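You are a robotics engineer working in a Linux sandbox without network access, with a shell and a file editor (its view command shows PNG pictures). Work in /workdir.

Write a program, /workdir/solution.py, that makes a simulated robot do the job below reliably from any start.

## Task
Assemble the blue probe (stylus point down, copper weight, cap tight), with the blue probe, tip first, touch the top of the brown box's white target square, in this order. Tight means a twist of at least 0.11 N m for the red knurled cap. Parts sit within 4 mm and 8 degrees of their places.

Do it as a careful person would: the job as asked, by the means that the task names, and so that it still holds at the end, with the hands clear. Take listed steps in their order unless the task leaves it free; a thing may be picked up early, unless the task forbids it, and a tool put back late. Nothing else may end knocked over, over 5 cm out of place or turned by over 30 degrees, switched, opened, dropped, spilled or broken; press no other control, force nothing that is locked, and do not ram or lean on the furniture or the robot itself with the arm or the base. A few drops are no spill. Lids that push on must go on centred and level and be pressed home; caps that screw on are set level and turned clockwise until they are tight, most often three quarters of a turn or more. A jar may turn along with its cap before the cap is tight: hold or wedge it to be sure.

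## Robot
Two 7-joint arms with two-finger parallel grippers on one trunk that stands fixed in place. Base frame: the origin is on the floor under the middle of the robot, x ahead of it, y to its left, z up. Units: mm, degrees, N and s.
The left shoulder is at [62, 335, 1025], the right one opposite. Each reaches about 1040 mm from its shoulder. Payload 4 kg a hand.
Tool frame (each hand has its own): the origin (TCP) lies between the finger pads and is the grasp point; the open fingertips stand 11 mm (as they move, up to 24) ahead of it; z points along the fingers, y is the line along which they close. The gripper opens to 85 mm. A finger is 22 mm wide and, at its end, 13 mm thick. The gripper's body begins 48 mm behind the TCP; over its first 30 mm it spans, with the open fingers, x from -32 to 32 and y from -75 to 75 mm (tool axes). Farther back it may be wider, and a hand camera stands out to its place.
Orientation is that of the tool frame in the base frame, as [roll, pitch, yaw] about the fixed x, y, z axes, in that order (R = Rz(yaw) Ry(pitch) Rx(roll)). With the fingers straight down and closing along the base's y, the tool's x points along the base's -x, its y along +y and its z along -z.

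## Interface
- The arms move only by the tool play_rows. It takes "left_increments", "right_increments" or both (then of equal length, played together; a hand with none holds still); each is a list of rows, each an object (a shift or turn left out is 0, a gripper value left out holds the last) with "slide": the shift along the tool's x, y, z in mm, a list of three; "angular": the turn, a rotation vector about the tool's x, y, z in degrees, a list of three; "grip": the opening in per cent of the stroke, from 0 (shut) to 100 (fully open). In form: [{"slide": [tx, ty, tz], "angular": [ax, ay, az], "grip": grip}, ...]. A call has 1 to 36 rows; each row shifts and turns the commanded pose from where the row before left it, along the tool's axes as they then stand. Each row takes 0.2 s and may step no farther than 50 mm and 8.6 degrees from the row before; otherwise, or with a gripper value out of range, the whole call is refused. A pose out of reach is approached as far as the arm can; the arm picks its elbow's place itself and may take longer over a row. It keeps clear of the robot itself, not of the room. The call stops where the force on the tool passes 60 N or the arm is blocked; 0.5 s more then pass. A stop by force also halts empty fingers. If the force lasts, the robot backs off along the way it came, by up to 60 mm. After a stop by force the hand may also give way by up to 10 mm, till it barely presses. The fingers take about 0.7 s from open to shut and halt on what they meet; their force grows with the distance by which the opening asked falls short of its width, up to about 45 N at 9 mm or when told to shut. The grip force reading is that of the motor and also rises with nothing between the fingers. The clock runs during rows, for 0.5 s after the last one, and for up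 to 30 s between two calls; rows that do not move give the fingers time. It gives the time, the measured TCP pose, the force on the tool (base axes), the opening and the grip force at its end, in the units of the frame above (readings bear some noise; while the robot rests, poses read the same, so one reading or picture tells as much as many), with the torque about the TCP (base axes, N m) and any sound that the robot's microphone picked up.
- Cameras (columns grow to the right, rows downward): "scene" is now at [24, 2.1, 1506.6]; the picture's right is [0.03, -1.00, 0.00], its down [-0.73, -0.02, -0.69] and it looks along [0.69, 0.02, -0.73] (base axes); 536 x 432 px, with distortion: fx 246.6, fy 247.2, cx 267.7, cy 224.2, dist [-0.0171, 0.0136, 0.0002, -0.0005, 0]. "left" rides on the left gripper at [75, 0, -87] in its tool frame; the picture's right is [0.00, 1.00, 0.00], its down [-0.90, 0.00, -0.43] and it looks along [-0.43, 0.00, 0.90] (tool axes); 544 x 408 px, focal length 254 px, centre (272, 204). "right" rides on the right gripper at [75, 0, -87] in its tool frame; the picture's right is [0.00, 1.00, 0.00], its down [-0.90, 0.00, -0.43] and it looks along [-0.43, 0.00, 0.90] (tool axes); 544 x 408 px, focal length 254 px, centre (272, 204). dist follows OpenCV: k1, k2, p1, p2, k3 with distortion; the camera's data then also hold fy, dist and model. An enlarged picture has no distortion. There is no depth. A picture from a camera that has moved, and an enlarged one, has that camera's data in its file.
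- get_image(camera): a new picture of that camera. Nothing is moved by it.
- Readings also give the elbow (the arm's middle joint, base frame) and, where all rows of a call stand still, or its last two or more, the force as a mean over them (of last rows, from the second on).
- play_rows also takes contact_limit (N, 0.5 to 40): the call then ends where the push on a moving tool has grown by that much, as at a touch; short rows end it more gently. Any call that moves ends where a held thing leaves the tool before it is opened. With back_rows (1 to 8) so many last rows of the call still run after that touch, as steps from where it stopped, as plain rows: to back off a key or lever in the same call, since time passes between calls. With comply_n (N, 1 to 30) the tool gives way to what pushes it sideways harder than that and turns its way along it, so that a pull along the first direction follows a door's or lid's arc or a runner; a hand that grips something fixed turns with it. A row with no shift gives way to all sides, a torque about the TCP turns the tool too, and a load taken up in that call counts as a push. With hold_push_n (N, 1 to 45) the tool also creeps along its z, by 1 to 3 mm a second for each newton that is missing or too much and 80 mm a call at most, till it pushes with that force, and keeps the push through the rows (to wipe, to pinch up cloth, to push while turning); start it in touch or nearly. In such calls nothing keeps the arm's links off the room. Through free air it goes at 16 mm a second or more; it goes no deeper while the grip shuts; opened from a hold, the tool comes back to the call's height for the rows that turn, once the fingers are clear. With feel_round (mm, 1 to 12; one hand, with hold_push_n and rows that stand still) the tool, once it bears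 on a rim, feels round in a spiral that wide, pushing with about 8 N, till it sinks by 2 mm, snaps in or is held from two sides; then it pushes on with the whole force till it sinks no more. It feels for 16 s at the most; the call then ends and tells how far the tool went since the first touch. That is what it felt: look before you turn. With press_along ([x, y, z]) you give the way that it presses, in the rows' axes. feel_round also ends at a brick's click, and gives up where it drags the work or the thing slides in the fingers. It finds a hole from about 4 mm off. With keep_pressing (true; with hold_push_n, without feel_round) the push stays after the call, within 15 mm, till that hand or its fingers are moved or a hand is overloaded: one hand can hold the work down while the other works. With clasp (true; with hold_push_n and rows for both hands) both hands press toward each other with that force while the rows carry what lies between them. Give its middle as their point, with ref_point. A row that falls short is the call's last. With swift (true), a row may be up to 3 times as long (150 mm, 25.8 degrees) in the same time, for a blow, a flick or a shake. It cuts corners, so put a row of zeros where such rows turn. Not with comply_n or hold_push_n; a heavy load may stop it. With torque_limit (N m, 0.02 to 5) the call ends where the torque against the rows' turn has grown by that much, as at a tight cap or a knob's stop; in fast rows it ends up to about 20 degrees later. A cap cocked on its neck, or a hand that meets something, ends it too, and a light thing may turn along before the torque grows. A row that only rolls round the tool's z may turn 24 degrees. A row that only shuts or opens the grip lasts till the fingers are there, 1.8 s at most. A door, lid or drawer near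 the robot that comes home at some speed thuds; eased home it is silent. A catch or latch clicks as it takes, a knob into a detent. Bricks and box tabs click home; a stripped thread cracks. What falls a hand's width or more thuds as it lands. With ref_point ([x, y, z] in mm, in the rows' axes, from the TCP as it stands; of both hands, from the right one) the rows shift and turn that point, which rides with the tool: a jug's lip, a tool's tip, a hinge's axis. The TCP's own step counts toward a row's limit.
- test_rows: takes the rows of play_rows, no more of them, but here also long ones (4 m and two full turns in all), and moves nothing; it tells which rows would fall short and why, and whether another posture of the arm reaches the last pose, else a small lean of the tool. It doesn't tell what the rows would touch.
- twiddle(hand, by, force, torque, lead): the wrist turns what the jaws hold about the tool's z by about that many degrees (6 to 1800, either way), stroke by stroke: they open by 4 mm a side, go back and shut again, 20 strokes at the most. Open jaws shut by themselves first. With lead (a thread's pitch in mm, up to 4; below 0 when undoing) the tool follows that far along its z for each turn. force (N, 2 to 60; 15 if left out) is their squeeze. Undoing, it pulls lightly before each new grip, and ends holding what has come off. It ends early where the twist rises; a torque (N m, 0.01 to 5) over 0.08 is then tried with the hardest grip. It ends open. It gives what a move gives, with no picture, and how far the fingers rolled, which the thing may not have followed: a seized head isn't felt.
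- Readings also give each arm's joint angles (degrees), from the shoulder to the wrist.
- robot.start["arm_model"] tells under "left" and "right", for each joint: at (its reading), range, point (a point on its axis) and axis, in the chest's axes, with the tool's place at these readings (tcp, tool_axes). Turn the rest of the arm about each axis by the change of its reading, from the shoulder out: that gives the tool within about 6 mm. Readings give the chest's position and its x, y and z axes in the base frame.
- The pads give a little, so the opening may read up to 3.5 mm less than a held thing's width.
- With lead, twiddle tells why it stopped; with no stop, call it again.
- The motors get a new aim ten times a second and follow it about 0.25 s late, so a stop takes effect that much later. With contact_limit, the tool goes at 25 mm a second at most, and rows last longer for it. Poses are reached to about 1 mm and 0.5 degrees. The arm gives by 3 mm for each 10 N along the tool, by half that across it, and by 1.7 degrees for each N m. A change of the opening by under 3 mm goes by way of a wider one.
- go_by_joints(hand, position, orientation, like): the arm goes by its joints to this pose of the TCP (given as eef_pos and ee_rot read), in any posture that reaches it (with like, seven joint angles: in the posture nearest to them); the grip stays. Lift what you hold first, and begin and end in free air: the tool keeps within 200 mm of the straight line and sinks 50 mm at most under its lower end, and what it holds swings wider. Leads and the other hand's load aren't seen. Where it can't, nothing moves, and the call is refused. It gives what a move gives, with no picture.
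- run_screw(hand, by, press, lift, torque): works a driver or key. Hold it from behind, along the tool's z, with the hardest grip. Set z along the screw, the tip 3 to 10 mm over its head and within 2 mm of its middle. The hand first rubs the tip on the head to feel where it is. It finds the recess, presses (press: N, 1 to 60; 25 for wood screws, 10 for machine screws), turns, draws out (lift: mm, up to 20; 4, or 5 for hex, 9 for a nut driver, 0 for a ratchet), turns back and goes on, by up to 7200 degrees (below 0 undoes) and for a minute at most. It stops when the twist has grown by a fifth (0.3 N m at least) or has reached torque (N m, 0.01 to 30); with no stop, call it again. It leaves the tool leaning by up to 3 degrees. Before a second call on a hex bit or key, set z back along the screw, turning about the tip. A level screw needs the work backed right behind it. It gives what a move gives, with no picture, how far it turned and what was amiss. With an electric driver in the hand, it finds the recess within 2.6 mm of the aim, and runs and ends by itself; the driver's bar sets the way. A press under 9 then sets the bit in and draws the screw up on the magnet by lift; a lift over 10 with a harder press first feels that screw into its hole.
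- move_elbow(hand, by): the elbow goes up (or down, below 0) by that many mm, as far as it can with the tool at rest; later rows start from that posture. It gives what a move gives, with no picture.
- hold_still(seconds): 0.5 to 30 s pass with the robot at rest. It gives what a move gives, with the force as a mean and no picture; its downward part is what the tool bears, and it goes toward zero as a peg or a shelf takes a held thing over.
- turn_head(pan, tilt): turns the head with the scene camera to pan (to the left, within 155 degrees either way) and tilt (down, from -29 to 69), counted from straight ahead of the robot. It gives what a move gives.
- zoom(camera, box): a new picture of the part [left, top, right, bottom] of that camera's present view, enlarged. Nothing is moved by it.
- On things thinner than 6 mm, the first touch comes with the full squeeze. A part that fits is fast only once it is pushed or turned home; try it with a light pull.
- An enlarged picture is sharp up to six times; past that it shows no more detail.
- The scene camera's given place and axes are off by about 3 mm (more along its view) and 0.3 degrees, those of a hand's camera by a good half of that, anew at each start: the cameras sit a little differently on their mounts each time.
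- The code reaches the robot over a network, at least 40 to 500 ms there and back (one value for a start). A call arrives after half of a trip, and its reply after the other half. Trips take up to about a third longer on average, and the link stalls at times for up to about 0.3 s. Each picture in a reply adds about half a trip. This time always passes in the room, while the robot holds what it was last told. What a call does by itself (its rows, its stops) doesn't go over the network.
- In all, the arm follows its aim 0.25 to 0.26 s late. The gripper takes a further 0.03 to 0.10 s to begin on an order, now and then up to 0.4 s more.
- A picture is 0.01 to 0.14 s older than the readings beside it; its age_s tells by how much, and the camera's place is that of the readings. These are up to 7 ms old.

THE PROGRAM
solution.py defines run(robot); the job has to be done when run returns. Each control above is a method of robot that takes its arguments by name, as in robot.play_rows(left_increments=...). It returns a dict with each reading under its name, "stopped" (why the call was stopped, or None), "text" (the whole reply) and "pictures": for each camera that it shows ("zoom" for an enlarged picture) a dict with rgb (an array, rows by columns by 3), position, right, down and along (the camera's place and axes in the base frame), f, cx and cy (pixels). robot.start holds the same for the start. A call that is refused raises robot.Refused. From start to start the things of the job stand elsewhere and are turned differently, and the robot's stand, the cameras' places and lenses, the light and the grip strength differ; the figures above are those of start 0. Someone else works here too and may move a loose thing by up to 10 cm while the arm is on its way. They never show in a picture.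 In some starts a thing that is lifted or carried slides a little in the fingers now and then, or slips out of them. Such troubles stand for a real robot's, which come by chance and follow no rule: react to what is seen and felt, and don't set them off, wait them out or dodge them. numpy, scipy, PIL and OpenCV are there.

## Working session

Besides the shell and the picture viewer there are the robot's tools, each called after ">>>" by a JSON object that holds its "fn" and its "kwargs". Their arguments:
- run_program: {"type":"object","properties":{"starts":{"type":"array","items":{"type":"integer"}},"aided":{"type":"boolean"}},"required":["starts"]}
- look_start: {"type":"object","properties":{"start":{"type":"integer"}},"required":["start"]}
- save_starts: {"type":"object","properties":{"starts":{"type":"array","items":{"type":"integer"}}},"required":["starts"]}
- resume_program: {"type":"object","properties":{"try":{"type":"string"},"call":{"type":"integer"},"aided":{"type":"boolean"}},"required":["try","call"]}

Start 0 reads:
clock: 0.0
left_eef_pos: [346.1, 147.7, 1173.6]
left_ee_rot: [-180.0, 0.0, 180.0]
left_contact_force: [0.0, -0.2, -0.2]
left_torque: [-0.03, 0.0, 0.02]
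left_finger_gap: 85.0
left_finger_force: 0.1
left_joint angles: [27.1, 3.9, -5.7, 79.2, 0.4, 97.0, 147.3]
left_elbow: [86.2, 322.3, 1444.0]
right_eef_pos: [355.8, -122.3, 1173.6]
right_ee_rot: [180.0, 0.0, -180.0]
right_contact_force: [-0.3, 0.2, -0.4]
right_torque: [0.02, 0.0, -0.01]
right_finger_gap: 85.1
right_finger_force: 0.1
right_joint angles: [30.5, 7.0, -5.2, 75.7, 0.6, 97.4, 144.4]
right_elbow: [107.5, -308.3, 1440.7]
chest position: [-0.1, 0.0, 1024.9]
chest axes: [[1.0, 0.0, 0.0], [0.0, 1.0, 0.0], [0.0, 0.0, 1.0]]
head pan, tilt: [1.5, 46.6]
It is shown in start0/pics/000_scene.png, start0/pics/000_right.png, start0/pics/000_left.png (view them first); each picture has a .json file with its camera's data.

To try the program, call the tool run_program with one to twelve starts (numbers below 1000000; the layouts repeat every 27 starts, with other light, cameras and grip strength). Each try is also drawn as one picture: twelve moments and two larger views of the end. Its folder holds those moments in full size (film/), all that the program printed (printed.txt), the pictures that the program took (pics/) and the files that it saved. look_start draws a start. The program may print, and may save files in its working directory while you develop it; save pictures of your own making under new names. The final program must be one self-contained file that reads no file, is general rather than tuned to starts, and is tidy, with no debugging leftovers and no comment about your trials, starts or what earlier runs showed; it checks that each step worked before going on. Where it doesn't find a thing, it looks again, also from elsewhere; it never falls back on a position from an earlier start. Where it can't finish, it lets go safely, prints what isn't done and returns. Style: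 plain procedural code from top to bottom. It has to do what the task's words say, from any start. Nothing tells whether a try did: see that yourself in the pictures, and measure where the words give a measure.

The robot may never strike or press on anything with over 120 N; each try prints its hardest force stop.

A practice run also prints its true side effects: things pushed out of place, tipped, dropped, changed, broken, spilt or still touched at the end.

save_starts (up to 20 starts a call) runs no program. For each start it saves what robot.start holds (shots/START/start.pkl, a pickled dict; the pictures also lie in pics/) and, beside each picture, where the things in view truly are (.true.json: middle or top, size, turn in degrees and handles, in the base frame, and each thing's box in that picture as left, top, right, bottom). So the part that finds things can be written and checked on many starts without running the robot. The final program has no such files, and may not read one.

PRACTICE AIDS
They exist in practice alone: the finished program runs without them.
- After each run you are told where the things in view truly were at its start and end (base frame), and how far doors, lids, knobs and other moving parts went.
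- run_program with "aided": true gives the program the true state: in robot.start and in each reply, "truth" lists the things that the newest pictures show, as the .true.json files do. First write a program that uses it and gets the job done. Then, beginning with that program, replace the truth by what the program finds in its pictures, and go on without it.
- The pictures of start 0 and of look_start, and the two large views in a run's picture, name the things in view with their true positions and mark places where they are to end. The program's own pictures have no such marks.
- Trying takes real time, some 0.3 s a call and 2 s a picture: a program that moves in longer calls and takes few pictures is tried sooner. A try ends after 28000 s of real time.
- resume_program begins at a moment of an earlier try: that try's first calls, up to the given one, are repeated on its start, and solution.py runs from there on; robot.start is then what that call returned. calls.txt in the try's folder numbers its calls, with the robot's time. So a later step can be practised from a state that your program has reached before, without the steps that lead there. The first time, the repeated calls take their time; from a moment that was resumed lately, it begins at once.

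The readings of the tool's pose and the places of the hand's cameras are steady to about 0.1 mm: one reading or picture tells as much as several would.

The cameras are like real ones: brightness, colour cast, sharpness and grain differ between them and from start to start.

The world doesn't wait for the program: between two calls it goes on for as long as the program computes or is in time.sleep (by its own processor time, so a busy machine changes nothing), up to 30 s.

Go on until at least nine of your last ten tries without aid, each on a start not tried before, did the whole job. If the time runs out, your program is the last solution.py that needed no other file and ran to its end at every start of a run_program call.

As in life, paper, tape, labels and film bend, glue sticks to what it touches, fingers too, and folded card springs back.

```bash
cd /workdir; ls -laR . | head -50; cat start0/pics/*.json
```

```text
.:
total 16
drwxr-xr-x  4 agent agent 4096 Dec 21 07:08 .
drwxr-xr-x 22 root  root  4096 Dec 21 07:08 ..
drwxr-xr-x  2 agent agent 4096 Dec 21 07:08 pics
drwxr-xr-x  3 agent agent 4096 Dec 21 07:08 start0

./pics:
total 8
drwxr-xr-x 2 agent agent 4096 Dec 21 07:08 .
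drwxr-xr-x 4 agent agent 4096 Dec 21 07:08 ..

./start0:
total 12
drwxr-xr-x 3 agent agent 4096 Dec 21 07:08 .
drwxr-xr-x 4 agent agent 4096 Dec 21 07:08 ..
drwxr-xr-x 2 agent agent 4096 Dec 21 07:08 pics

./start0/pics:
total 904
drwxr-xr-x 2 agent agent   4096 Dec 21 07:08 .
drwxr-xr-x 3 agent agent   4096 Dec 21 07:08 ..
-rw-r--r-- 1 agent agent    191 Jan  1  1970 000_left.json
-rw-r--r-- 1 agent agent 279761 Jan  1  1970 000_left.png
-rw-r--r-- 1 agent agent    192 Jan  1  1970 000_right.json
-rw-r--r-- 1 agent agent 287459 Jan  1  1970 000_right.png
-rw-r--r-- 1 agent agent    271 Jan  1  1970 000_scene.json
-rw-r--r-- 1 agent agent 330660 Jan  1  1970 000_scene.png
{"position": [271.3, 147.6, 1260.1], "right": [0.0002, 1.0, -0.0005], "down": [0.9027, 0.0, 0.4304], "along": [0.4304, -0.0006, -0.9027], "f": 253.7, "cx": 272.0, "cy": 204.0, "age_s": 0.032}{"position": [280.4, -123.1, 1261.9], "right": [0.0001, 1.0, -0.0002], "down": [0.9027, 0.0, 0.4303], "along": [0.4303, -0.0003, -0.9027], "f": 253.7, "cx": 272.0, "cy": 204.0, "age_s": 0.027}{"position": [24.0, 2.1, 1506.6], "right": [0.027, -0.9996, 0.0], "down": [-0.7265, -0.0197, -0.6869], "along": [0.6866, 0.0186, -0.7268], "f": 246.6, "cx": 267.7, "cy": 224.2, "fy": 247.2, "dist": [-0.0171, 0.0136, 0.0002, -0.0005, 0], "model": "radial", "age_s": 0.027}
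```

View /workdir/start0/pics/000_scene.png

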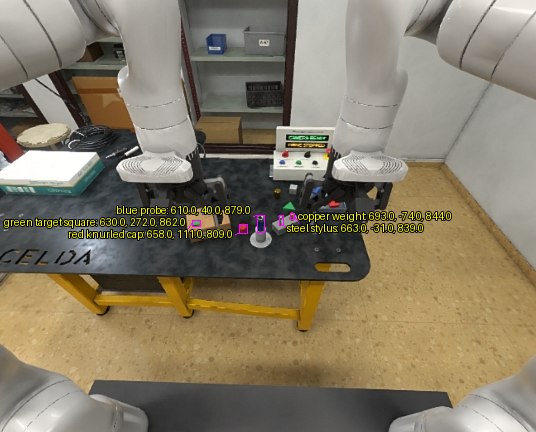

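View /workdir/start0/pics/000_right.png

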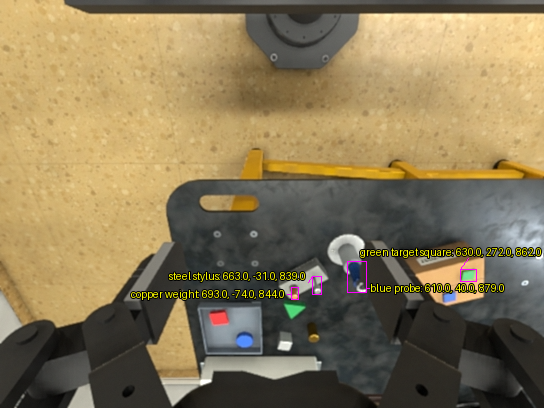

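View /workdir/start0/pics/000_left.png

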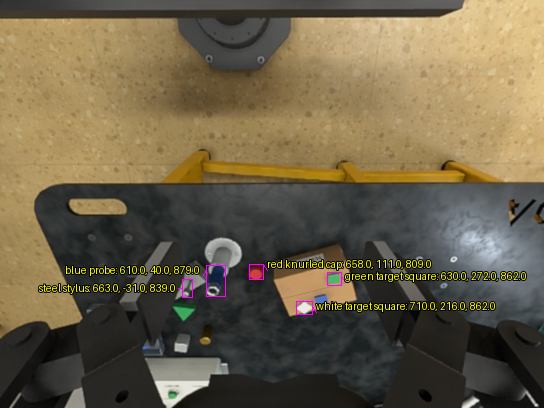

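>>> {"fn": "save_starts", "kwargs": {"starts": [0,1,2,3,4,5,6,7,8,9,10,11,12,13,14,15,16,17,18,19]}}

```text
shots/0: start.pkl, pics/000_scene.true.json, pics/000_right.true.json, pics/000_left.true.json
shots/1: start.pkl, pics/000_scene.true.json, pics/000_right.true.json, pics/000_left.true.json
shots/2: start.pkl, pics/000_scene.true.json, pics/000_right.true.json, pics/000_left.true.json
shots/3: start.pkl, pics/000_scene.true.json, pics/000_right.true.json, pics/000_left.true.json
shots/4: start.pkl, pics/000_scene.true.json, pics/000_right.true.json, pics/000_left.true.json
shots/5: start.pkl, pics/000_scene.true.json, pics/000_right.true.json, pics/000_left.true.json
shots/6: start.pkl, pics/000_scene.true.json, pics/000_right.true.json, pics/000_left.true.json
shots/7: start.pkl, pics/000_scene.true.json, pics/000_right.true.json, pics/000_left.true.json
shots/8: start.pkl, pics/000_scene.true.json, pics/000_right.true.json, pics/000_left.true.json
shots/9: start.pkl, pics/000_scene.true.json, pics/000_right.true.json, pics/000_left.true.json
shots/10: start.pkl, pics/000_scene.true.json, pics/000_right.true.json, pics/000_left.true.json
shots/11: start.pkl, pics/000_scene.true.json, pics/000_right.true.json, pics/000_left.true.json
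shots/12: start.pkl, pics/000_scene.true.json, pics/000_right.true.json, pics/000_left.true.json
shots/13: start.pkl, pics/000_scene.true.json, pics/000_right.true.json, pics/000_left.true.json
shots/14: start.pkl, pics/000_scene.true.json, pics/000_right.true.json, pics/000_left.true.json
shots/15: start.pkl, pics/000_scene.true.json, pics/000_right.true.json, pics/000_left.true.json
shots/16: start.pkl, pics/000_scene.true.json, pics/000_right.true.json, pics/000_left.true.json
shots/17: start.pkl, pics/000_scene.true.json, pics/000_right.true.json, pics/000_left.true.json
shots/18: start.pkl, pics/000_scene.true.json, pics/000_right.true.json, pics/000_left.true.json
shots/19: start.pkl, pics/000_scene.true.json, pics/000_right.true.json, pics/000_left.true.json
```

>>> {"fn": "look_start", "kwargs": {"start": 1}}

```text
clock: 0.0
left_eef_pos: [398.4, 229.5, 1150.1]
left_ee_rot: [-179.9, 0.1, 180.0]
left_contact_force: [-0.3, 1.0, -0.4]
left_torque: [0.01, -0.01, -0.02]
left_finger_gap: 84.9
left_finger_force: 0.0
left_joint angles: [-36.1, 13.6, -67.6, 80.4, 12.6, 94.1, 149.9]
left_elbow: [130.0, 391.4, 1433.7]
right_eef_pos: [442.3, -125.7, 1089.8]
right_ee_rot: [-180.0, 0.0, 180.0]
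right_contact_force: [-0.2, -1.1, 0.7]
right_torque: [-0.01, -0.03, 0.0]
right_finger_gap: 85.1
right_finger_force: 0.0
right_joint angles: [7.7, 19.1, -29.6, 77.8, 9.3, 85.4, 143.4]
right_elbow: [195.6, -319.2, 1422.8]
chest position: [-0.1, 0.0, 1024.7]
chest axes: [[1.0, 0.0, 0.0], [0.0, 1.0, 0.0], [0.0, 0.0, 1.0]]
head pan, tilt: [13.4, 51.2]
pictures: runs/002_start1/pics/000_scene.png, runs/002_start1/pics/000_right.png, runs/002_start1/pics/000_left.png
```

```bash
cd /workdir; ls -R shots/0; for f in shots/0/pics/*.true.json; do echo $f; cat $f; echo; done; python3 -c "
import pickle
d=pickle.load(open('shots/0/start.pkl','rb'))
for k,v in d.items():
    if k=='pictures':
        for c,p in v.items(): print(c,{a:(b if a!='rgb' else b.shape) for a,b in p.items()})
    else: print(k,repr(v))
"; nproc; free -g
```

```text
shots/0:
pics
start.pkl

shots/0/pics:
000_left.json
000_left.png
000_left.true.json
000_right.json
000_right.png
000_right.true.json
000_scene.json
000_scene.png
000_scene.true.json
shots/0/pics/000_left.true.json
{"time_s": 0.0, "things": [{"name": "steel stylus", "centre": [663.0, -31.0, 839.0], "size": [14.0, 14.0, 70.0], "yaw": -55.0, "tilt": 2, "foot_top_z": [804.0, 874.0], "box": [182, 279, 192, 297]}, {"name": "copper weight", "centre": [693.0, -74.0, 844.0], "size": [14.0, 14.0, 28.0], "yaw": -55.0, "tilt": 0, "foot_top_z": [830.0, 858.0]}, {"name": "red knurled cap", "centre": [658.0, 111.0, 809.0], "size": [31.0, 31.0, 19.0], "yaw": -15.0, "tilt": 0, "foot_top_z": [800.0, 819.0], "box": [249, 264, 263, 279]}, {"name": "blue probe", "centre": [610.0, 40.0, 879.0], "size": [26.0, 26.0, 78.0], "yaw": -90.0, "tilt": 0, "foot_top_z": [840.0, 918.0], "box": [206, 265, 225, 296]}, {"name": "white target square", "centre": [710.0, 216.0, 862.0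], "size": [25.0, 25.0, 5.0], "yaw": -132.0, "tilt": 0, "foot_top_z": [860.0, 865.0], "box": [296, 301, 312, 314]}, {"name": "green target square", "centre": [630.0, 272.0, 862.0], "size": [25.0, 25.0, 5.0], "yaw": -80.0, "tilt": 0, "foot_top_z": [860.0, 865.0], "box": [327, 272, 341, 285]}]}
shots/0/pics/000_right.true.json
{"time_s": 0.0, "things": [{"name": "steel stylus", "centre": [663.0, -31.0, 839.0], "size": [14.0, 14.0, 70.0], "yaw": -55.0, "tilt": 2, "foot_top_z": [804.0, 874.0], "box": [312, 276, 321, 294]}, {"name": "copper weight", "centre": [693.0, -74.0, 844.0], "size": [14.0, 14.0, 28.0], "yaw": -55.0, "tilt": 0, "foot_top_z": [830.0, 858.0], "box": [291, 287, 298, 299]}, {"name": "red knurled cap", "centre": [658.0, 111.0, 809.0], "size": [31.0, 31.0, 19.0], "yaw": -15.0, "tilt": 0, "foot_top_z": [800.0, 819.0]}, {"name": "blue probe", "centre": [610.0, 40.0, 879.0], "size": [26.0, 26.0, 78.0], "yaw": -90.0, "tilt": 0, "foot_top_z": [840.0, 918.0], "box": [347, 261, 366, 292]}, {"name": "white target square", "centre": [710.0, 216.0, 862.0], "size": [25.0, 25.0, 5.0], "yaw": -132.0, "tilt": 0, "foot_top_z": [860.0, 865.0]}, {"name": "green target square", "centre": [630.0, 272.0, 862.0], "size": [25.0, 25.0, 5.0], "yaw": -80.0, "tilt": 0, "foot_top_z": [860.0, 865.0], "box": [460, 269, 476, 281]}]}
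shots/0/pics/000_scene.true.json
{"time_s": 0.0, "things": [{"name": "steel stylus", "centre": [663.0, -31.0, 839.0], "size": [14.0, 14.0, 70.0], "yaw": -55.0, "tilt": 2, "foot_top_z": [804.0, 874.0], "box": [279, 215, 283, 225]}, {"name": "copper weight", "centre": [693.0, -74.0, 844.0], "size": [14.0, 14.0, 28.0], "yaw": -55.0, "tilt": 0, "foot_top_z": [830.0, 858.0], "box": [290, 213, 294, 219]}, {"name": "red knurled cap", "centre": [658.0, 111.0, 809.0], "size": [31.0, 31.0, 19.0], "yaw": -15.0, "tilt": 0, "foot_top_z": [800.0, 819.0], "box": [239, 224, 247, 233]}, {"name": "blue probe", "centre": [610.0, 40.0, 879.0], "size": [26.0, 26.0, 78.0], "yaw": -90.0, "tilt": 0, "foot_top_z": [840.0, 918.0], "box": [257, 215, 264, 232]}, {"name": "white target square", "centre": [710.0, 216.0, 862.0], "size": [25.0, 25.0, 5.0], "yaw": -132.0, "tilt": 0, "foot_top_z": [860.0, 865.0]}, {"name": "green target square", "centre": [630.0, 272.0, 862.0], "size": [25.0, 25.0, 5.0], "yaw": -80.0, "tilt": 0, "foot_top_z": [860.0, 865.0], "box": [192, 220, 200, 226]}]}
stopped None
text 'clock: 0.0\nleft_eef_pos: [346.1, 147.7, 1173.6]\nleft_ee_rot: [-180.0, 0.0, 180.0]\nleft_contact_force: [0.0, -0.2, -0.2]\nleft_torque: [-0.03, 0.0, 0.02]\nleft_finger_gap: 85.0\nleft_finger_force: 0.1\nleft_joint angles: [27.1, 3.9, -5.7, 79.2, 0.4, 97.0, 147.3]\nleft_elbow: [86.2, 322.3, 1444.0]\nright_eef_pos: [355.8, -122.3, 1173.6]\nright_ee_rot: [180.0, 0.0, -180.0]\nright_contact_force: [-0.3, 0.2, -0.4]\nright_torque: [0.02, 0.0, -0.01]\nright_finger_gap: 85.1\nright_finger_force: 0.1\nright_joint angles: [30.5, 7.0, -5.2, 75.7, 0.6, 97.4, 144.4]\nright_elbow: [107.5, -308.3, 1440.7]\nchest position: [-0.1, 0.0, 1024.9]\nchest axes: [[1.0, 0.0, 0.0], [0.0, 1.0, 0.0], [0.0, 0.0, 1.0]]\nhead pan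, tilt: [1.5, 46.6]'
clock 0.0
left_eef_pos [346.1, 147.7, 1173.6]
left_ee_rot [-180.0, 0.0, 180.0]
left_contact_force [0.0, -0.2, -0.2]
left_torque [-0.03, 0.0, 0.02]
left_finger_gap 85.0
left_finger_force 0.1
left_joint angles [27.1, 3.9, -5.7, 79.2, 0.4, 97.0, 147.3]
left_elbow [86.2, 322.3, 1444.0]
right_eef_pos [355.8, -122.3, 1173.6]
right_ee_rot [180.0, 0.0, -180.0]
right_contact_force [-0.3, 0.2, -0.4]
right_torque [0.02, 0.0, -0.01]
right_finger_gap 85.1
right_finger_force 0.1
right_joint angles [30.5, 7.0, -5.2, 75.7, 0.6, 97.4, 144.4]
right_elbow [107.5, -308.3, 1440.7]
chest position [-0.1, 0.0, 1024.9]
chest axes [[1.0, 0.0, 0.0], [0.0, 1.0, 0.0], [0.0, 0.0, 1.0]]
head pan, tilt [1.5, 46.6]
scene {'position': array([  24. ,    2.1, 1506.6]), 'right': array([ 0.027 , -0.9996,  0.    ]), 'down': array([-0.7265, -0.0197, -0.6869]), 'along': array([ 0.6866,  0.0186, -0.7268]), 'f': 246.6, 'cx': 267.7, 'cy': 224.2, 'fy': 247.2, 'dist': array([-0.0171,  0.0136,  0.0002, -0.0005,  0.    ]), 'model': 'radial', 'age_s': 0.027, 'rgb': (432, 536, 3)}
right {'position': array([ 280.4, -123.1, 1261.9]), 'right': array([ 1.e-04,  1.e+00, -2.e-04]), 'down': array([0.9027, 0.    , 0.4303]), 'along': array([ 4.303e-01, -3.000e-04, -9.027e-01]), 'f': 253.7, 'cx': 272.0, 'cy': 204.0, 'age_s': 0.027, 'rgb': (408, 544, 3)}
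left {'position': array([ 271.3,  147.6, 1260.1]), 'right': array([ 2.e-04,  1.e+00, -5.e-04]), 'down': array([0.9027, 0.    , 0.4304]), 'along': array([ 4.304e-01, -6.000e-04, -9.027e-01]), 'f': 253.7, 'cx': 272.0, 'cy': 204.0, 'age_s': 0.032, 'rgb': (408, 544, 3)}
arm_model {'left': {'at': [27.12, 3.87, -5.68, 79.17, 0.38, 96.99, 147.26], 'range': [[-175.0, 175.0], [-126.0, 126.0], [-175.0, 175.0], [2.0, 145.0], [-175.0, 175.0], [-117.0, 117.0], [-175.0, 175.0]], 'point': [[60.0, 330.0, -128.4], [62.5, 334.8, 0.0], [78.0, 334.0, 209.9], [87.2, 322.2, 419.8], [257.7, 204.9, 445.2], [346.1, 147.9, 458.1], [346.0, 147.8, 290.7]], 'axis': [[0.0, 0.0, -1.0], [0.4558, 0.8901, 0.0], [0.06, -0.0307, 0.9977], [0.5415, 0.8407, -0.0067], [0.8349, -0.5368, 0.1216], [0.5408, 0.8412, 0.0], [0.0, 0.0, -1.0]], 'slides': [False, False, False, False, False, False, False], 'tcp': [346.0, 147.8, 148.6], 'tool_axes': [[-1.0, -0.0001, 0.0], [-0.0001, 1.0, 0.0], [0.0, 0.0, -1.0]]}, 'right': {'at': [30.52, 6.95, -5.17, 75.68, 0.63, 97.39, 144.43], 'range': [[-175.0, 175.0], [-126.0, 126.0], [-175.0, 175.0], [2.0, 145.0], [-175.0, 175.0], [-117.0, 117.0], [-175.0, 175.0]], 'point': [[60.0, -330.0, -128.4], [62.7, -334.6, 0.0], [87.9, -327.2, 208.8], [106.1, -309.1, 417.7], [270.5, -183.7, 444.6], [355.9, -122.4, 458.3], [355.8, -122.3, 290.8]], 'axis': [[0.0, 0.0, 1.0], [-0.5078, 0.8614, 0.0], [-0.1042, -0.0615, -0.9927], [-0.5829, 0.8125, 0.0109], [-0.8066, -0.5769, -0.1287], [-0.5817, 0.8134, 0.0], [0.0, 0.0, 1.0]], 'slides': [False, False, False, False, False, False, False], 'tcp': [355.8, -122.3, 148.8], 'tool_axes': [[-1.0, -0.0001, 0.0], [-0.0001, 1.0, 0.0], [0.0, 0.0, -1.0]]}}
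2
               total        used        free      shared  buff/cache   available
Mem:               3           0           3           0           0           3
Swap:              0           0           0
```

View /workdir/runs/002_start1/pics/000_right.png

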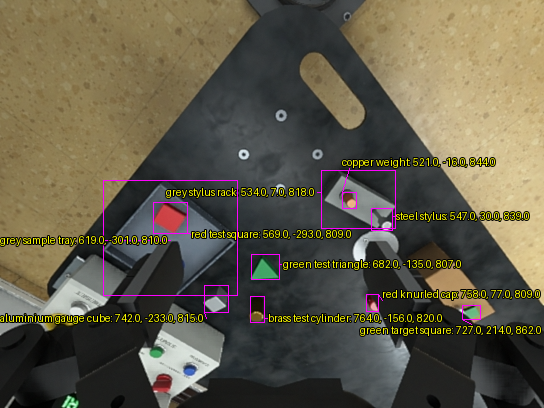

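>>> {"fn": "save_starts", "kwargs": {"starts": [20,21,22,23,24,25,26,27,28,29,30,31,32,33,34,35,36,37,38,39]}}

```text
shots/20: start.pkl, pics/000_scene.true.json, pics/000_right.true.json, pics/000_left.true.json
shots/21: start.pkl, pics/000_scene.true.json, pics/000_right.true.json, pics/000_left.true.json
shots/22: start.pkl, pics/000_scene.true.json, pics/000_right.true.json, pics/000_left.true.json
shots/23: start.pkl, pics/000_scene.true.json, pics/000_right.true.json, pics/000_left.true.json
shots/24: start.pkl, pics/000_scene.true.json, pics/000_right.true.json, pics/000_left.true.json
shots/25: start.pkl, pics/000_scene.true.json, pics/000_right.true.json, pics/000_left.true.json
shots/26: start.pkl, pics/000_scene.true.json, pics/000_right.true.json, pics/000_left.true.json
shots/27: start.pkl, pics/000_scene.true.json, pics/000_right.true.json, pics/000_left.true.json
shots/28: start.pkl, pics/000_scene.true.json, pics/000_right.true.json, pics/000_left.true.json
shots/29: start.pkl, pics/000_scene.true.json, pics/000_right.true.json, pics/000_left.true.json
shots/30: start.pkl, pics/000_scene.true.json, pics/000_right.true.json, pics/000_left.true.json
shots/31: start.pkl, pics/000_scene.true.json, pics/000_right.true.json, pics/000_left.true.json
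shots/32: start.pkl, pics/000_scene.true.json, pics/000_right.true.json, pics/000_left.true.json
shots/33: start.pkl, pics/000_scene.true.json, pics/000_right.true.json, pics/000_left.true.json
shots/34: start.pkl, pics/000_scene.true.json, pics/000_right.true.json, pics/000_left.true.json
shots/35: start.pkl, pics/000_scene.true.json, pics/000_right.true.json, pics/000_left.true.json
shots/36: start.pkl, pics/000_scene.true.json, pics/000_right.true.json, pics/000_left.true.json
shots/37: start.pkl, pics/000_scene.true.json, pics/000_right.true.json, pics/000_left.true.json
shots/38: start.pkl, pics/000_scene.true.json, pics/000_right.true.json, pics/000_left.true.json
shots/39: start.pkl, pics/000_scene.true.json, pics/000_right.true.json, pics/000_left.true.json
```

```bash
cd /workdir; cat > survey.py <<'E'
import json,pickle,glob,numpy as np
from PIL import Image, ImageDraw
for s in range(30):
    T={}
    for c in ['scene','left','right']:
        for t in json.load(open(f'shots/{s}/pics/000_{c}.true.json'))['things']: T[t['name']]=t
    d=pickle.load(open(f'shots/{s}/start.pkl','rb'))
    print(s,d['left_eef_pos'],d['right_eef_pos'],d['head pan, tilt'],d['chest position'])
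    for n in ['blue probe','steel stylus','copper weight','red knurled cap','white target square','grey stylus rack']:
        if n in T: print('    ',n,T[n]['centre'],T[n]['size'],T[n]['yaw'],T[n]['tilt'])
    if s in(1,2,3): 
        for n,t in T.items(): print('         ',t)
for k in range(3):
    im=Image.new('RGB',(536*3,432*3))
    for i in range(9):
        p=Image.open(f'shots/{k*9+i}/pics/000_scene.png'); ImageDraw.Draw(p).text((5,5),str(k*9+i),fill=(255,0,0))
        im.paste(p,((i%3)*536,(i//3)*432))
    im.save(f'pics/m{k}.png')
E
python3 survey.py
```

```text
0 [346.1, 147.7, 1173.6] [355.8, -122.3, 1173.6] [1.5, 46.6] [-0.1, 0.0, 1024.9]
     blue probe [610.0, 40.0, 879.0] [26.0, 26.0, 78.0] -90.0 0
     steel stylus [663.0, -31.0, 839.0] [14.0, 14.0, 70.0] -55.0 2
     copper weight [693.0, -74.0, 844.0] [14.0, 14.0, 28.0] -55.0 0
     red knurled cap [658.0, 111.0, 809.0] [31.0, 31.0, 19.0] -15.0 0
     white target square [710.0, 216.0, 862.0] [25.0, 25.0, 5.0] -132.0 0
1 [398.4, 229.5, 1150.1] [442.3, -125.7, 1089.8] [13.4, 51.2] [-0.1, 0.0, 1024.7]
     blue probe [636.0, 57.0, 879.0] [26.0, 26.0, 78.0] -135.0 0
     steel stylus [547.0, 30.0, 839.0] [14.0, 14.0, 70.0] -119.0 2
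     copper weight [521.0, -16.0, 844.0] [14.0, 14.0, 28.0] -119.0 0
     red knurled cap [758.0, 77.0, 809.0] [31.0, 31.0, 19.0] 33.0 0
     white target square [727.0, 188.0, 866.0] [25.0, 25.0, 5.0] -140.0 14
     grey stylus rack [534.0, 7.0, 818.0] [100.0, 44.0, 36.0] -119.0 0
          {'name': 'steel stylus', 'centre': [547.0, 30.0, 839.0], 'size': [14.0, 14.0, 70.0], 'yaw': -119.0, 'tilt': 2, 'foot_top_z': [804.0, 874.0], 'box': [371, 208, 392, 230]}
          {'name': 'copper weight', 'centre': [521.0, -16.0, 844.0], 'size': [14.0, 14.0, 28.0], 'yaw': -119.0, 'tilt': 0, 'foot_top_z': [830.0, 858.0], 'box': [342, 192, 356, 208]}
          {'name': 'red knurled cap', 'centre': [758.0, 77.0, 809.0], 'size': [31.0, 31.0, 19.0], 'yaw': 33.0, 'tilt': 0, 'foot_top_z': [800.0, 819.0], 'box': [366, 294, 378, 311]}
          {'name': 'blue probe', 'centre': [636.0, 57.0, 879.0], 'size': [26.0, 26.0, 78.0], 'yaw': -135.0, 'tilt': 0, 'foot_top_z': [840.0, 918.0]}
          {'name': 'white target square', 'centre': [727.0, 188.0, 866.0], 'size': [25.0, 25.0, 5.0], 'yaw': -140.0, 'tilt': 14, 'foot_top_z': [860.0, 871.0]}
          {'name': 'grey stylus rack', 'centre': [534.0, 7.0, 818.0], 'size': [100.0, 44.0, 36.0], 'yaw': -119.0, 'tilt': 0, 'foot_top_z': [800.0, 836.0], 'box': [321, 170, 395, 228]}
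          {'name': 'red test square', 'centre': [569.0, -293.0, 809.0], 'size': [40.0, 40.0, 12.0], 'yaw': -37.0, 'tilt': 0, 'foot_top_z': [803.0, 815.0], 'box': [153, 202, 187, 233]}
          {'name': 'green test triangle', 'centre': [682.0, -135.0, 807.0], 'size': [52.0, 45.0, 14.0], 'yaw': -25.0, 'tilt': 0, 'foot_top_z': [800.0, 814.0], 'box': [251, 254, 279, 279]}
          {'name': 'grey sample tray', 'centre': [619.0, -301.0, 810.0], 'size': [170.0, 150.0, 20.0], 'yaw': -45.0, 'tilt': 0, 'foot_top_z': [800.0, 820.0], 'box': [103, 180, 237, 295]}
          {'name': 'blue test disc', 'centre': [668.0, -308.0, 810.0], 'size': [44.0, 44.0, 14.0], 'yaw': -45.0, 'tilt': 0, 'foot_top_z': [803.0, 817.0]}
          {'name': 'brass test cylinder', 'centre': [764.0, -156.0, 820.0], 'size': [25.0, 25.0, 40.0], 'yaw': -45.0, 'tilt': 0, 'foot_top_z': [800.0, 840.0], 'box': [250, 296, 264, 322]}
          {'name': 'aluminium gauge cube', 'centre': [742.0, -233.0, 815.0], 'size': [30.0, 30.0, 30.0], 'yaw': -57.0, 'tilt': 0, 'foot_top_z': [800.0, 830.0], 'box': [204, 285, 228, 312]}
          {'name': 'green target square', 'centre': [727.0, 214.0, 862.0], 'size': [25.0, 25.0, 5.0], 'yaw': -144.0, 'tilt': 0, 'foot_top_z': [860.0, 865.0], 'box': [462, 305, 480, 319]}
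          {'name': 'blue target square', 'centre': [735.0, 152.0, 862.0], 'size': [25.0, 25.0, 5.0], 'yaw': -136.0, 'tilt': 0, 'foot_top_z': [860.0, 865.0]}
2 [318.3, 495.0, 1135.8] [374.0, 40.5, 1089.7] [25.7, 54.3] [0.1, 0.0, 1024.9]
     blue probe [368.0, 424.0, 879.0] [26.0, 26.0, 78.0] -45.0 0
     steel stylus [342.0, 331.0, 839.0] [14.0, 14.0, 70.0] -73.0 2
     copper weight [358.0, 280.0, 844.0] [14.0, 14.0, 28.0] -73.0 0
     red knurled cap [501.0, 245.0, 809.0] [31.0, 31.0, 19.0] 49.0 0
     white target square [366.0, 555.0, 862.0] [25.0, 25.0, 5.0] 98.0 0
     grey stylus rack [350.0, 305.0, 818.0] [100.0, 44.0, 36.0] -73.0 0
          {'name': 'steel stylus', 'centre': [342.0, 331.0, 839.0], 'size': [14.0, 14.0, 70.0], 'yaw': -73.0, 'tilt': 2, 'foot_top_z': [804.0, 874.0], 'box': [490, 117, 530, 130]}
          {'name': 'copper weight', 'centre': [358.0, 280.0, 844.0], 'size': [14.0, 14.0, 28.0], 'yaw': -73.0, 'tilt': 0, 'foot_top_z': [830.0, 858.0], 'box': [448, 127, 471, 141]}
          {'name': 'red knurled cap', 'centre': [501.0, 245.0, 809.0], 'size': [31.0, 31.0, 19.0], 'yaw': 49.0, 'tilt': 0, 'foot_top_z': [800.0, 819.0], 'box': [384, 207, 407, 228]}
          {'name': 'blue probe', 'centre': [368.0, 424.0, 879.0], 'size': [26.0, 26.0, 78.0], 'yaw': -45.0, 'tilt': 0, 'foot_top_z': [840.0, 918.0]}
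          {'name': 'white target square', 'centre': [366.0, 555.0, 862.0], 'size': [25.0, 25.0, 5.0], 'yaw': 98.0, 'tilt': 0, 'foot_top_z': [860.0, 865.0]}
          {'name': 'green target square', 'centre': [269.0, 582.0, 862.0], 'size': [25.0, 25.0, 5.0], 'yaw': -40.0, 'tilt': 0, 'foot_top_z': [860.0, 865.0]}
          {'name': 'blue target square', 'centre': [327.0, 603.0, 862.0], 'size': [25.0, 25.0, 5.0], 'yaw': -33.0, 'tilt': 0, 'foot_top_z': [860.0, 865.0]}
          {'name': 'brown test box', 'centre': [316.0, 578.0, 830.0], 'size': [150.0, 110.0, 60.0], 'yaw': -32.0, 'tilt': 0, 'foot_top_z': [800.0, 860.0]}
          {'name': 'grey stylus rack', 'centre': [350.0, 305.0, 818.0], 'size': [100.0, 44.0, 36.0], 'yaw': -73.0, 'tilt': 0, 'foot_top_z': [800.0, 836.0], 'box': [421, 96, 514, 152]}
          {'name': 'green test triangle', 'centre': [559.0, 470.0, 807.0], 'size': [52.0, 45.0, 14.0], 'yaw': 65.0, 'tilt': 0, 'foot_top_z': [800.0, 814.0], 'box': [492, 235, 530, 264]}
          {'name': 'brass test cylinder', 'centre': [580.0, 551.0, 820.0], 'size': [25.0, 25.0, 40.0], 'yaw': 45.0, 'tilt': 0, 'foot_top_z': [800.0, 840.0]}
3 [335.2, 170.8, 1193.7] [412.3, -203.6, 1169.1] [9.0, 47.9] [-0.1, -0.1, 1025.0]
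     blue probe [636.0, 57.0, 879.0] [26.0, 26.0, 78.0] -135.0 0
     steel stylus [579.0, -42.0, 839.0] [14.0, 14.0, 70.0] -140.0 2
     copper weight [538.0, -76.0, 844.0] [14.0, 14.0, 28.0] -140.0 0
     red knurled cap [658.0, -38.0, 809.0] [31.0, 31.0, 19.0] 131.0 0
     white target square [730.0, 210.0, 862.0] [25.0, 25.0, 5.0] -49.0 0
     grey stylus rack [558.0, -59.0, 818.0] [100.0, 44.0, 36.0] -140.0 0
          {'name': 'steel stylus', 'centre': [579.0, -42.0, 839.0], 'size': [14.0, 14.0, 70.0], 'yaw': -140.0, 'tilt': 2, 'foot_top_z': [804.0, 874.0], 'box': [354, 221, 368, 238]}
          {'name': 'copper weight', 'centre': [538.0, -76.0, 844.0], 'size': [14.0, 14.0, 28.0], 'yaw': -140.0, 'tilt': 0, 'foot_top_z': [830.0, 858.0], 'box': [338, 201, 349, 213]}
          {'name': 'red knurled cap', 'centre': [658.0, -38.0, 809.0], 'size': [31.0, 31.0, 19.0], 'yaw': 131.0, 'tilt': 0, 'foot_top_z': [800.0, 819.0], 'box': [342, 242, 358, 258]}
          {'name': 'blue probe', 'centre': [636.0, 57.0, 879.0], 'size': [26.0, 26.0, 78.0], 'yaw': -135.0, 'tilt': 0, 'foot_top_z': [840.0, 918.0], 'box': [402, 251, 431, 282]}
          {'name': 'white target square', 'centre': [730.0, 210.0, 862.0], 'size': [25.0, 25.0, 5.0], 'yaw': -49.0, 'tilt': 0, 'foot_top_z': [860.0, 865.0], 'box': [464, 287, 482, 302]}
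          {'name': 'red test square', 'centre': [569.0, -293.0, 809.0], 'size': [40.0, 40.0, 12.0], 'yaw': -37.0, 'tilt': 0, 'foot_top_z': [803.0, 815.0], 'box': [213, 200, 241, 226]}
          {'name': 'grey stylus rack', 'centre': [558.0, -59.0, 818.0], 'size': [100.0, 44.0, 36.0], 'yaw': -140.0, 'tilt': 0, 'foot_top_z': [800.0, 836.0], 'box': [322, 182, 372, 236]}
          {'name': 'grey sample tray', 'centre': [619.0, -300.0, 810.0], 'size': [170.0, 150.0, 20.0], 'yaw': -45.0, 'tilt': 0, 'foot_top_z': [800.0, 820.0], 'box': [170, 182, 280, 280]}
4 [426.2, 172.8, 1116.6] [440.2, -133.2, 1120.7] [1.5, 51.7] [-0.0, -0.1, 1024.9]
     blue probe [566.0, 57.0, 879.0] [26.0, 26.0, 78.0] -135.0 0
     steel stylus [490.0, 49.0, 839.0] [14.0, 14.0, 70.0] -146.0 2
     copper weight [446.0, 19.0, 844.0] [14.0, 14.0, 28.0] -146.0 0
     red knurled cap [553.0, -80.0, 809.0] [31.0, 31.0, 19.0] 86.0 0
     white target square [699.0, 248.0, 862.0] [25.0, 25.0, 5.0] 138.0 0
     grey stylus rack [467.0, 34.0, 818.0] [100.0, 44.0, 36.0] -146.0 0
5 [350.3, 136.9, 1205.3] [423.9, -178.3, 1111.8] [5.2, 49.3] [-0.0, -0.3, 1024.6]
     blue probe [560.0, 40.0, 879.0] [26.0, 26.0, 78.0] -90.0 0
     steel stylus [537.0, -32.0, 839.0] [14.0, 14.0, 70.0] -125.0 2
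     copper weight [507.0, -76.0, 844.0] [14.0, 14.0, 28.0] -125.0 0
     red knurled cap [637.0, -76.0, 809.0] [31.0, 31.0, 19.0] 45.0 0
     white target square [629.0, 237.0, 865.0] [25.0, 25.0, 5.0] -67.0 13
     grey stylus rack [521.0, -55.0, 818.0] [100.0, 44.0, 36.0] -125.0 0
6 [365.5, 88.4, 1151.2] [423.0, -180.6, 1147.1] [7.4, 50.7] [-0.1, 0.0, 1024.8]
     blue probe [566.0, -14.0, 879.0] [26.0, 26.0, 78.0] -135.0 0
     steel stylus [629.0, -38.0, 839.0] [14.0, 14.0, 70.0] -134.0 2
     copper weight [592.0, -76.0, 844.0] [14.0, 14.0, 28.0] -134.0 0
     red knurled cap [444.0, -56.0, 809.0] [31.0, 31.0, 19.0] -75.0 0
     white target square [758.0, 160.0, 862.0] [25.0, 25.0, 5.0] -96.0 0
     grey stylus rack [610.0, -58.0, 818.0] [100.0, 44.0, 36.0] -134.0 0
7 [405.8, 216.0, 1112.9] [365.0, -91.1, 1194.7] [9.5, 46.1] [0.1, 0.0, 1024.9]
     blue probe [660.0, 140.0, 879.0] [26.0, 26.0, 78.0] -90.0 0
     steel stylus [561.0, 59.0, 839.0] [14.0, 14.0, 70.0] -106.0 2
     copper weight [547.0, 8.0, 844.0] [14.0, 14.0, 28.0] -106.0 0
     red knurled cap [753.0, 197.0, 809.0] [31.0, 31.0, 19.0] 26.0 0
     white target square [601.0, 277.0, 862.0] [25.0, 25.0, 5.0] -75.0 0
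     grey stylus rack [554.0, 33.0, 818.0] [100.0, 44.0, 36.0] -106.0 0
8 [331.3, 178.0, 1180.2] [418.3, -191.1, 1147.1] [7.0, 45.9] [-0.1, 0.2, 1024.8]
     blue probe [636.0, 57.0, 879.0] [26.0, 26.0, 78.0] -135.0 0
     steel stylus [711.0, 26.0, 839.0] [14.0, 14.0, 70.0] -145.0 2
     copper weight [668.0, -4.0, 844.0] [14.0, 14.0, 28.0] -145.0 0
     red knurled cap [567.0, 70.0, 809.0] [31.0, 31.0, 19.0] 146.0 0
     white target square [796.0, 257.0, 862.0] [25.0, 25.0, 5.0] -64.0 0
9 [425.6, 174.2, 1145.7] [405.0, -217.9, 1120.9] [17.6, 60.8] [-0.0, -0.0, 1025.0]
     blue probe [566.0, -14.0, 879.0] [26.0, 26.0, 78.0] -135.0 0
     steel stylus [484.0, -73.0, 839.0] [14.0, 14.0, 70.0] -146.0 2
     copper weight [440.0, -103.0, 844.0] [14.0, 14.0, 28.0] -146.0 0
     red knurled cap [576.0, 86.0, 809.0] [31.0, 31.0, 19.0] 132.0 0
     white target square [717.0, 50.0, 862.0] [25.0, 25.0, 5.0] 122.0 0
     grey stylus rack [462.0, -88.0, 818.0] [100.0, 44.0, 36.0] -146.0 0
10 [338.5, 164.1, 1177.4] [440.4, -131.8, 1127.2] [7.9, 47.0] [0.1, -0.0, 1024.8]
     blue probe [651.0, 71.0, 879.0] [26.0, 26.0, 78.0] -45.0 0
     steel stylus [716.0, -51.0, 839.0] [14.0, 14.0, 70.0] -12.0 2
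     copper weight [733.0, -132.0, 807.0] [14.0, 14.0, 28.0] -21.0 90
     red knurled cap [578.0, 23.0, 809.0] [31.0, 31.0, 19.0] 72.0 0
     white target square [521.0, 257.0, 866.0] [25.0, 25.0, 5.0] 130.0 13
     grey stylus rack [742.0, -56.0, 818.0] [100.0, 44.0, 36.0] -12.0 0
11 [341.3, 158.1, 1185.3] [369.3, -72.5, 1158.2] [12.5, 46.1] [-0.0, -0.1, 1024.9]
     blue probe [660.0, 90.0, 879.0] [26.0, 26.0, 78.0] -90.0 0
     steel stylus [572.0, 46.0, 839.0] [14.0, 14.0, 70.0] -76.0 2
     copper weight [585.0, -5.0, 844.0] [14.0, 14.0, 28.0] -76.0 0
     red knurled cap [611.0, 118.0, 809.0] [31.0, 31.0, 19.0] -180.0 0
     white target square [677.0, 345.0, 865.0] [25.0, 25.0, 5.0] 167.0 11
     grey stylus rack [578.0, 20.0, 818.0] [100.0, 44.0, 36.0] -76.0 0
12 [438.5, 320.8, 1123.9] [354.7, -125.0, 1172.3] [15.7, 47.8] [0.1, 0.0, 1024.6]
     blue probe [660.0, 140.0, 879.0] [26.0, 26.0, 78.0] -90.0 0
     steel stylus [558.0, 113.0, 839.0] [14.0, 14.0, 70.0] -94.0 2
     copper weight [554.0, 60.0, 844.0] [14.0, 14.0, 28.0] -94.0 0
     red knurled cap [631.0, -18.0, 809.0] [31.0, 31.0, 19.0] 147.0 0
     white target square [711.0, 260.0, 865.0] [25.0, 25.0, 5.0] 157.0 8
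     grey stylus rack [556.0, 86.0, 818.0] [100.0, 44.0, 36.0] -94.0 0
13 [363.5, 96.9, 1140.6] [332.2, -176.7, 1187.0] [8.1, 49.9] [0.2, -0.2, 1024.8]
     blue probe [610.0, -10.0, 879.0] [26.0, 26.0, 78.0] -90.0 0
     steel stylus [508.0, -13.0, 839.0] [14.0, 14.0, 70.0] -64.0 2
     copper weight [537.0, -78.0, 844.0] [14.0, 14.0, 28.0] -55.0 0
     red knurled cap [647.0, -70.0, 809.0] [31.0, 31.0, 19.0] 160.0 0
     white target square [683.0, 144.0, 865.0] [25.0, 25.0, 5.0] 37.0 9
     grey stylus rack [520.0, -37.0, 818.0] [100.0, 44.0, 36.0] -64.0 0
14 [405.7, 216.7, 1137.7] [341.3, -157.8, 1205.2] [7.2, 47.4] [0.1, -0.0, 1024.7]
     blue probe [636.0, 57.0, 879.0] [26.0, 26.0, 78.0] -135.0 0
     steel stylus [696.0, -2.0, 839.0] [14.0, 14.0, 70.0] -136.0 2
     copper weight [682.0, -37.0, 844.0] [14.0, 14.0, 28.0] -44.0 0
     red knurled cap [566.0, -4.0, 809.0] [31.0, 31.0, 19.0] -126.0 0
     white target square [682.0, 161.0, 862.0] [25.0, 25.0, 5.0] -124.0 0
15 [323.0, 193.1, 1193.2] [360.8, -106.1, 1195.5] [-2.0, 52.2] [-0.1, 0.0, 1024.8]
     blue probe [566.0, 57.0, 879.0] [26.0, 26.0, 78.0] -135.0 0
     steel stylus [472.0, 121.0, 839.0] [14.0, 14.0, 70.0] -123.0 2
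     copper weight [443.0, 76.0, 844.0] [14.0, 14.0, 28.0] -123.0 0
     red knurled cap [556.0, -67.0, 809.0] [31.0, 31.0, 19.0] -133.0 0
     white target square [686.0, 109.0, 862.0] [25.0, 25.0, 5.0] 163.0 0
     grey stylus rack [457.0, 98.0, 818.0] [100.0, 44.0, 36.0] -123.0 0
16 [427.6, 168.9, 1120.6] [342.8, -154.6, 1210.4] [9.9, 51.7] [-0.1, -0.1, 1024.7]
     blue probe [560.0, 40.0, 879.0] [26.0, 26.0, 78.0] -90.0 0
     steel stylus [586.0, -41.0, 839.0] [14.0, 14.0, 70.0] -73.0 2
     copper weight [601.0, -92.0, 844.0] [14.0, 14.0, 28.0] -73.0 0
     red knurled cap [508.0, -27.0, 809.0] [31.0, 31.0, 19.0] 122.0 0
     white target square [601.0, 217.0, 862.0] [25.0, 25.0, 5.0] -119.0 0
     grey stylus rack [593.0, -67.0, 818.0] [100.0, 44.0, 36.0] -73.0 0
17 [442.0, 127.3, 1133.7] [404.4, -218.5, 1153.0] [1.4, 46.8] [0.1, 0.1, 1024.7]
     blue probe [566.0, -14.0, 879.0] [26.0, 26.0, 78.0] -135.0 0
     steel stylus [584.0, -98.0, 839.0] [14.0, 14.0, 70.0] -142.0 2
     copper weight [542.0, -131.0, 844.0] [14.0, 14.0, 28.0] -142.0 0
     red knurled cap [588.0, 144.0, 809.0] [31.0, 31.0, 19.0] -9.0 0
     white target square [756.0, 61.0, 862.0] [25.0, 25.0, 5.0] -158.0 0
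     grey stylus rack [563.0, -115.0, 818.0] [100.0, 44.0, 36.0] -142.0 0
18 [445.5, 113.7, 1122.8] [313.0, -208.3, 1213.9] [-1.2, 49.7] [-0.1, -0.1, 1024.7]
     blue probe [560.0, -60.0, 879.0] [26.0, 26.0, 78.0] -90.0 0
     steel stylus [603.0, -197.0, 839.0] [14.0, 14.0, 70.0] -118.0 2
     copper weight [578.0, -244.0, 844.0] [14.0, 14.0, 28.0] -118.0 0
     red knurled cap [544.0, -127.0, 809.0] [31.0, 31.0, 19.0] 40.0 0
     white target square [535.0, 117.0, 865.0] [25.0, 25.0, 5.0] -11.0 12
19 [434.7, 149.7, 1110.5] [438.3, -139.1, 1139.5] [11.4, 53.5] [-0.1, 0.2, 1025.0]
     blue probe [566.0, 57.0, 879.0] [26.0, 26.0, 78.0] -135.0 0
     steel stylus [619.0, -20.0, 839.0] [14.0, 14.0, 70.0] -134.0 2
     copper weight [582.0, -58.0, 844.0] [14.0, 14.0, 28.0] -134.0 0
     red knurled cap [443.0, -32.0, 809.0] [31.0, 31.0, 19.0] -116.0 0
     white target square [645.0, 213.0, 862.0] [25.0, 25.0, 5.0] 116.0 0
     grey stylus rack [600.0, -40.0, 818.0] [100.0, 44.0, 36.0] -134.0 0
20 [336.0, 169.3, 1217.0] [372.6, -53.4, 1147.4] [6.2, 50.6] [-0.0, -0.2, 1024.9]
     blue probe [560.0, 140.0, 879.0] [26.0, 26.0, 78.0] -90.0 0
     steel stylus [495.0, 82.0, 839.0] [14.0, 14.0, 70.0] -90.0 2
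     copper weight [507.0, 43.0, 844.0] [14.0, 14.0, 28.0] 173.0 0
     red knurled cap [596.0, -11.0, 809.0] [31.0, 31.0, 19.0] 89.0 0
     white target square [536.0, 268.0, 865.0] [25.0, 25.0, 5.0] -136.0 9
     grey stylus rack [495.0, 55.0, 818.0] [100.0, 44.0, 36.0] -90.0 0
21 [335.8, 169.3, 1198.0] [419.9, -187.6, 1112.9] [10.0, 46.7] [-0.1, 0.0, 1024.6]
     blue probe [636.0, -14.0, 879.0] [26.0, 26.0, 78.0] -135.0 0
     steel stylus [568.0, 50.0, 839.0] [14.0, 14.0, 70.0] -144.0 2
     copper weight [541.0, 27.0, 844.0] [14.0, 14.0, 28.0] -153.0 0
     red knurled cap [630.0, 137.0, 809.0] [31.0, 31.0, 19.0] -22.0 0
     white target square [829.0, 37.0, 862.0] [25.0, 25.0, 5.0] -12.0 0
     grey stylus rack [546.0, 34.0, 818.0] [100.0, 44.0, 36.0] -144.0 0
22 [414.9, 198.0, 1120.4] [334.7, -171.7, 1175.5] [-0.2, 52.3] [-0.1, -0.0, 1024.6]
     blue probe [566.0, 57.0, 879.0] [26.0, 26.0, 78.0] -135.0 0
     steel stylus [496.0, -37.0, 839.0] [14.0, 14.0, 70.0] -140.0 2
     copper weight [369.0, -101.0, 807.0] [14.0, 14.0, 28.0] -73.0 90
     red knurled cap [574.0, -7.0, 809.0] [31.0, 31.0, 19.0] 147.0 0
     white target square [742.0, 156.0, 862.0] [25.0, 25.0, 5.0] 83.0 0
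     grey stylus rack [475.0, -55.0, 818.0] [100.0, 44.0, 36.0] -140.0 0
23 [440.8, 131.2, 1089.5] [344.2, -151.3, 1212.2] [3.1, 51.6] [-0.1, -0.1, 1024.9]
     blue probe [560.0, 40.0, 879.0] [26.0, 26.0, 78.0] -90.0 0
     steel stylus [604.0, -44.0, 839.0] [14.0, 14.0, 70.0] -119.0 2
     copper weight [546.0, -193.0, 807.0] [14.0, 14.0, 28.0] 157.0 90
     red knurled cap [493.0, -97.0, 809.0] [31.0, 31.0, 19.0] -70.0 0
     white target square [520.0, 121.0, 862.0] [25.0, 25.0, 5.0] 64.0 0
     grey stylus rack [591.0, -68.0, 818.0] [100.0, 44.0, 36.0] -119.0 0
24 [441.3, 129.0, 1135.7] [394.1, -237.2, 1114.5] [3.3, 49.4] [-0.1, -0.0, 1024.8]
     blue probe [636.0, -85.0, 879.0] [26.0, 26.0, 78.0] -135.0 0
     steel stylus [543.0, -78.0, 839.0] [14.0, 14.0, 70.0] -160.0 2
     copper weight [493.0, -97.0, 844.0] [14.0, 14.0, 28.0] -160.0 0
     red knurled cap [601.0, 41.0, 809.0] [31.0, 31.0, 19.0] 105.0 0
     white target square [717.0, 17.0, 862.0] [25.0, 25.0, 5.0] 141.0 0
     grey stylus rack [518.0, -88.0, 818.0] [100.0, 44.0, 36.0] -160.0 0
25 [360.5, 106.8, 1166.2] [433.4, -154.2, 1138.0] [8.3, 51.4] [0.1, -0.0, 1024.7]
     blue probe [560.0, 40.0, 879.0] [26.0, 26.0, 78.0] -90.0 0
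     steel stylus [571.0, -77.0, 839.0] [14.0, 14.0, 70.0] -86.0 2
     copper weight [575.0, -130.0, 844.0] [14.0, 14.0, 28.0] -86.0 0
     red knurled cap [473.0, -32.0, 809.0] [31.0, 31.0, 19.0] -122.0 0
     white target square [618.0, 232.0, 867.0] [25.0, 25.0, 5.0] 163.0 0
     grey stylus rack [573.0, -104.0, 818.0] [100.0, 44.0, 36.0] -86.0 0
26 [421.3, 184.4, 1123.9] [432.0, -157.5, 1132.5] [13.5, 46.5] [0.1, -0.1, 1024.9]
     blue probe [660.0, 40.0, 879.0] [26.0, 26.0, 78.0] -90.0 0
     steel stylus [590.0, 23.0, 839.0] [14.0, 14.0, 70.0] -77.0 2
     copper weight [602.0, -28.0, 844.0] [14.0, 14.0, 28.0] -77.0 0
     red knurled cap [733.0, 101.0, 809.0] [31.0, 31.0, 19.0] 131.0 0
     white target square [746.0, 268.0, 867.0] [25.0, 25.0, 5.0] 45.0 0
     grey stylus rack [596.0, -3.0, 818.0] [100.0, 44.0, 36.0] -77.0 0
27 [333.2, 174.6, 1186.9] [421.7, -183.3, 1127.5] [5.2, 45.7] [-0.0, 0.1, 1024.7]
     blue probe [610.0, 40.0, 879.0] [26.0, 26.0, 78.0] -90.0 0
     steel stylus [663.0, -31.0, 839.0] [14.0, 14.0, 70.0] -55.0 2
     copper weight [693.0, -74.0, 844.0] [14.0, 14.0, 28.0] -55.0 0
     red knurled cap [658.0, 111.0, 809.0] [31.0, 31.0, 19.0] -15.0 0
     white target square [710.0, 216.0, 862.0] [25.0, 25.0, 5.0] -132.0 0
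     grey stylus rack [678.0, -53.0, 818.0] [100.0, 44.0, 36.0] -55.0 0
28 [397.6, 230.9, 1183.8] [433.7, -152.5, 1117.0] [2.9, 46.0] [-0.2, 0.1, 1024.9]
     blue probe [636.0, 57.0, 879.0] [26.0, 26.0, 78.0] -135.0 0
     steel stylus [547.0, 30.0, 839.0] [14.0, 14.0, 70.0] -119.0 2
     copper weight [521.0, -16.0, 844.0] [14.0, 14.0, 28.0] -119.0 0
     red knurled cap [758.0, 77.0, 809.0] [31.0, 31.0, 19.0] 33.0 0
     white target square [727.0, 188.0, 866.0] [25.0, 25.0, 5.0] -140.0 14
     grey stylus rack [534.0, 7.0, 818.0] [100.0, 44.0, 36.0] -119.0 0
29 [348.1, 417.2, 1170.6] [451.8, 85.2, 1089.4] [38.7, 51.9] [0.1, 0.0, 1024.6]
     blue probe [368.0, 424.0, 879.0] [26.0, 26.0, 78.0] -45.0 0
     steel stylus [342.0, 331.0, 839.0] [14.0, 14.0, 70.0] -73.0 2
     copper weight [358.0, 280.0, 844.0] [14.0, 14.0, 28.0] -73.0 0
     red knurled cap [501.0, 245.0, 809.0] [31.0, 31.0, 19.0] 49.0 0
     white target square [366.0, 555.0, 862.0] [25.0, 25.0, 5.0] 98.0 0
     grey stylus rack [350.0, 305.0, 818.0] [100.0, 44.0, 36.0] -73.0 0
```

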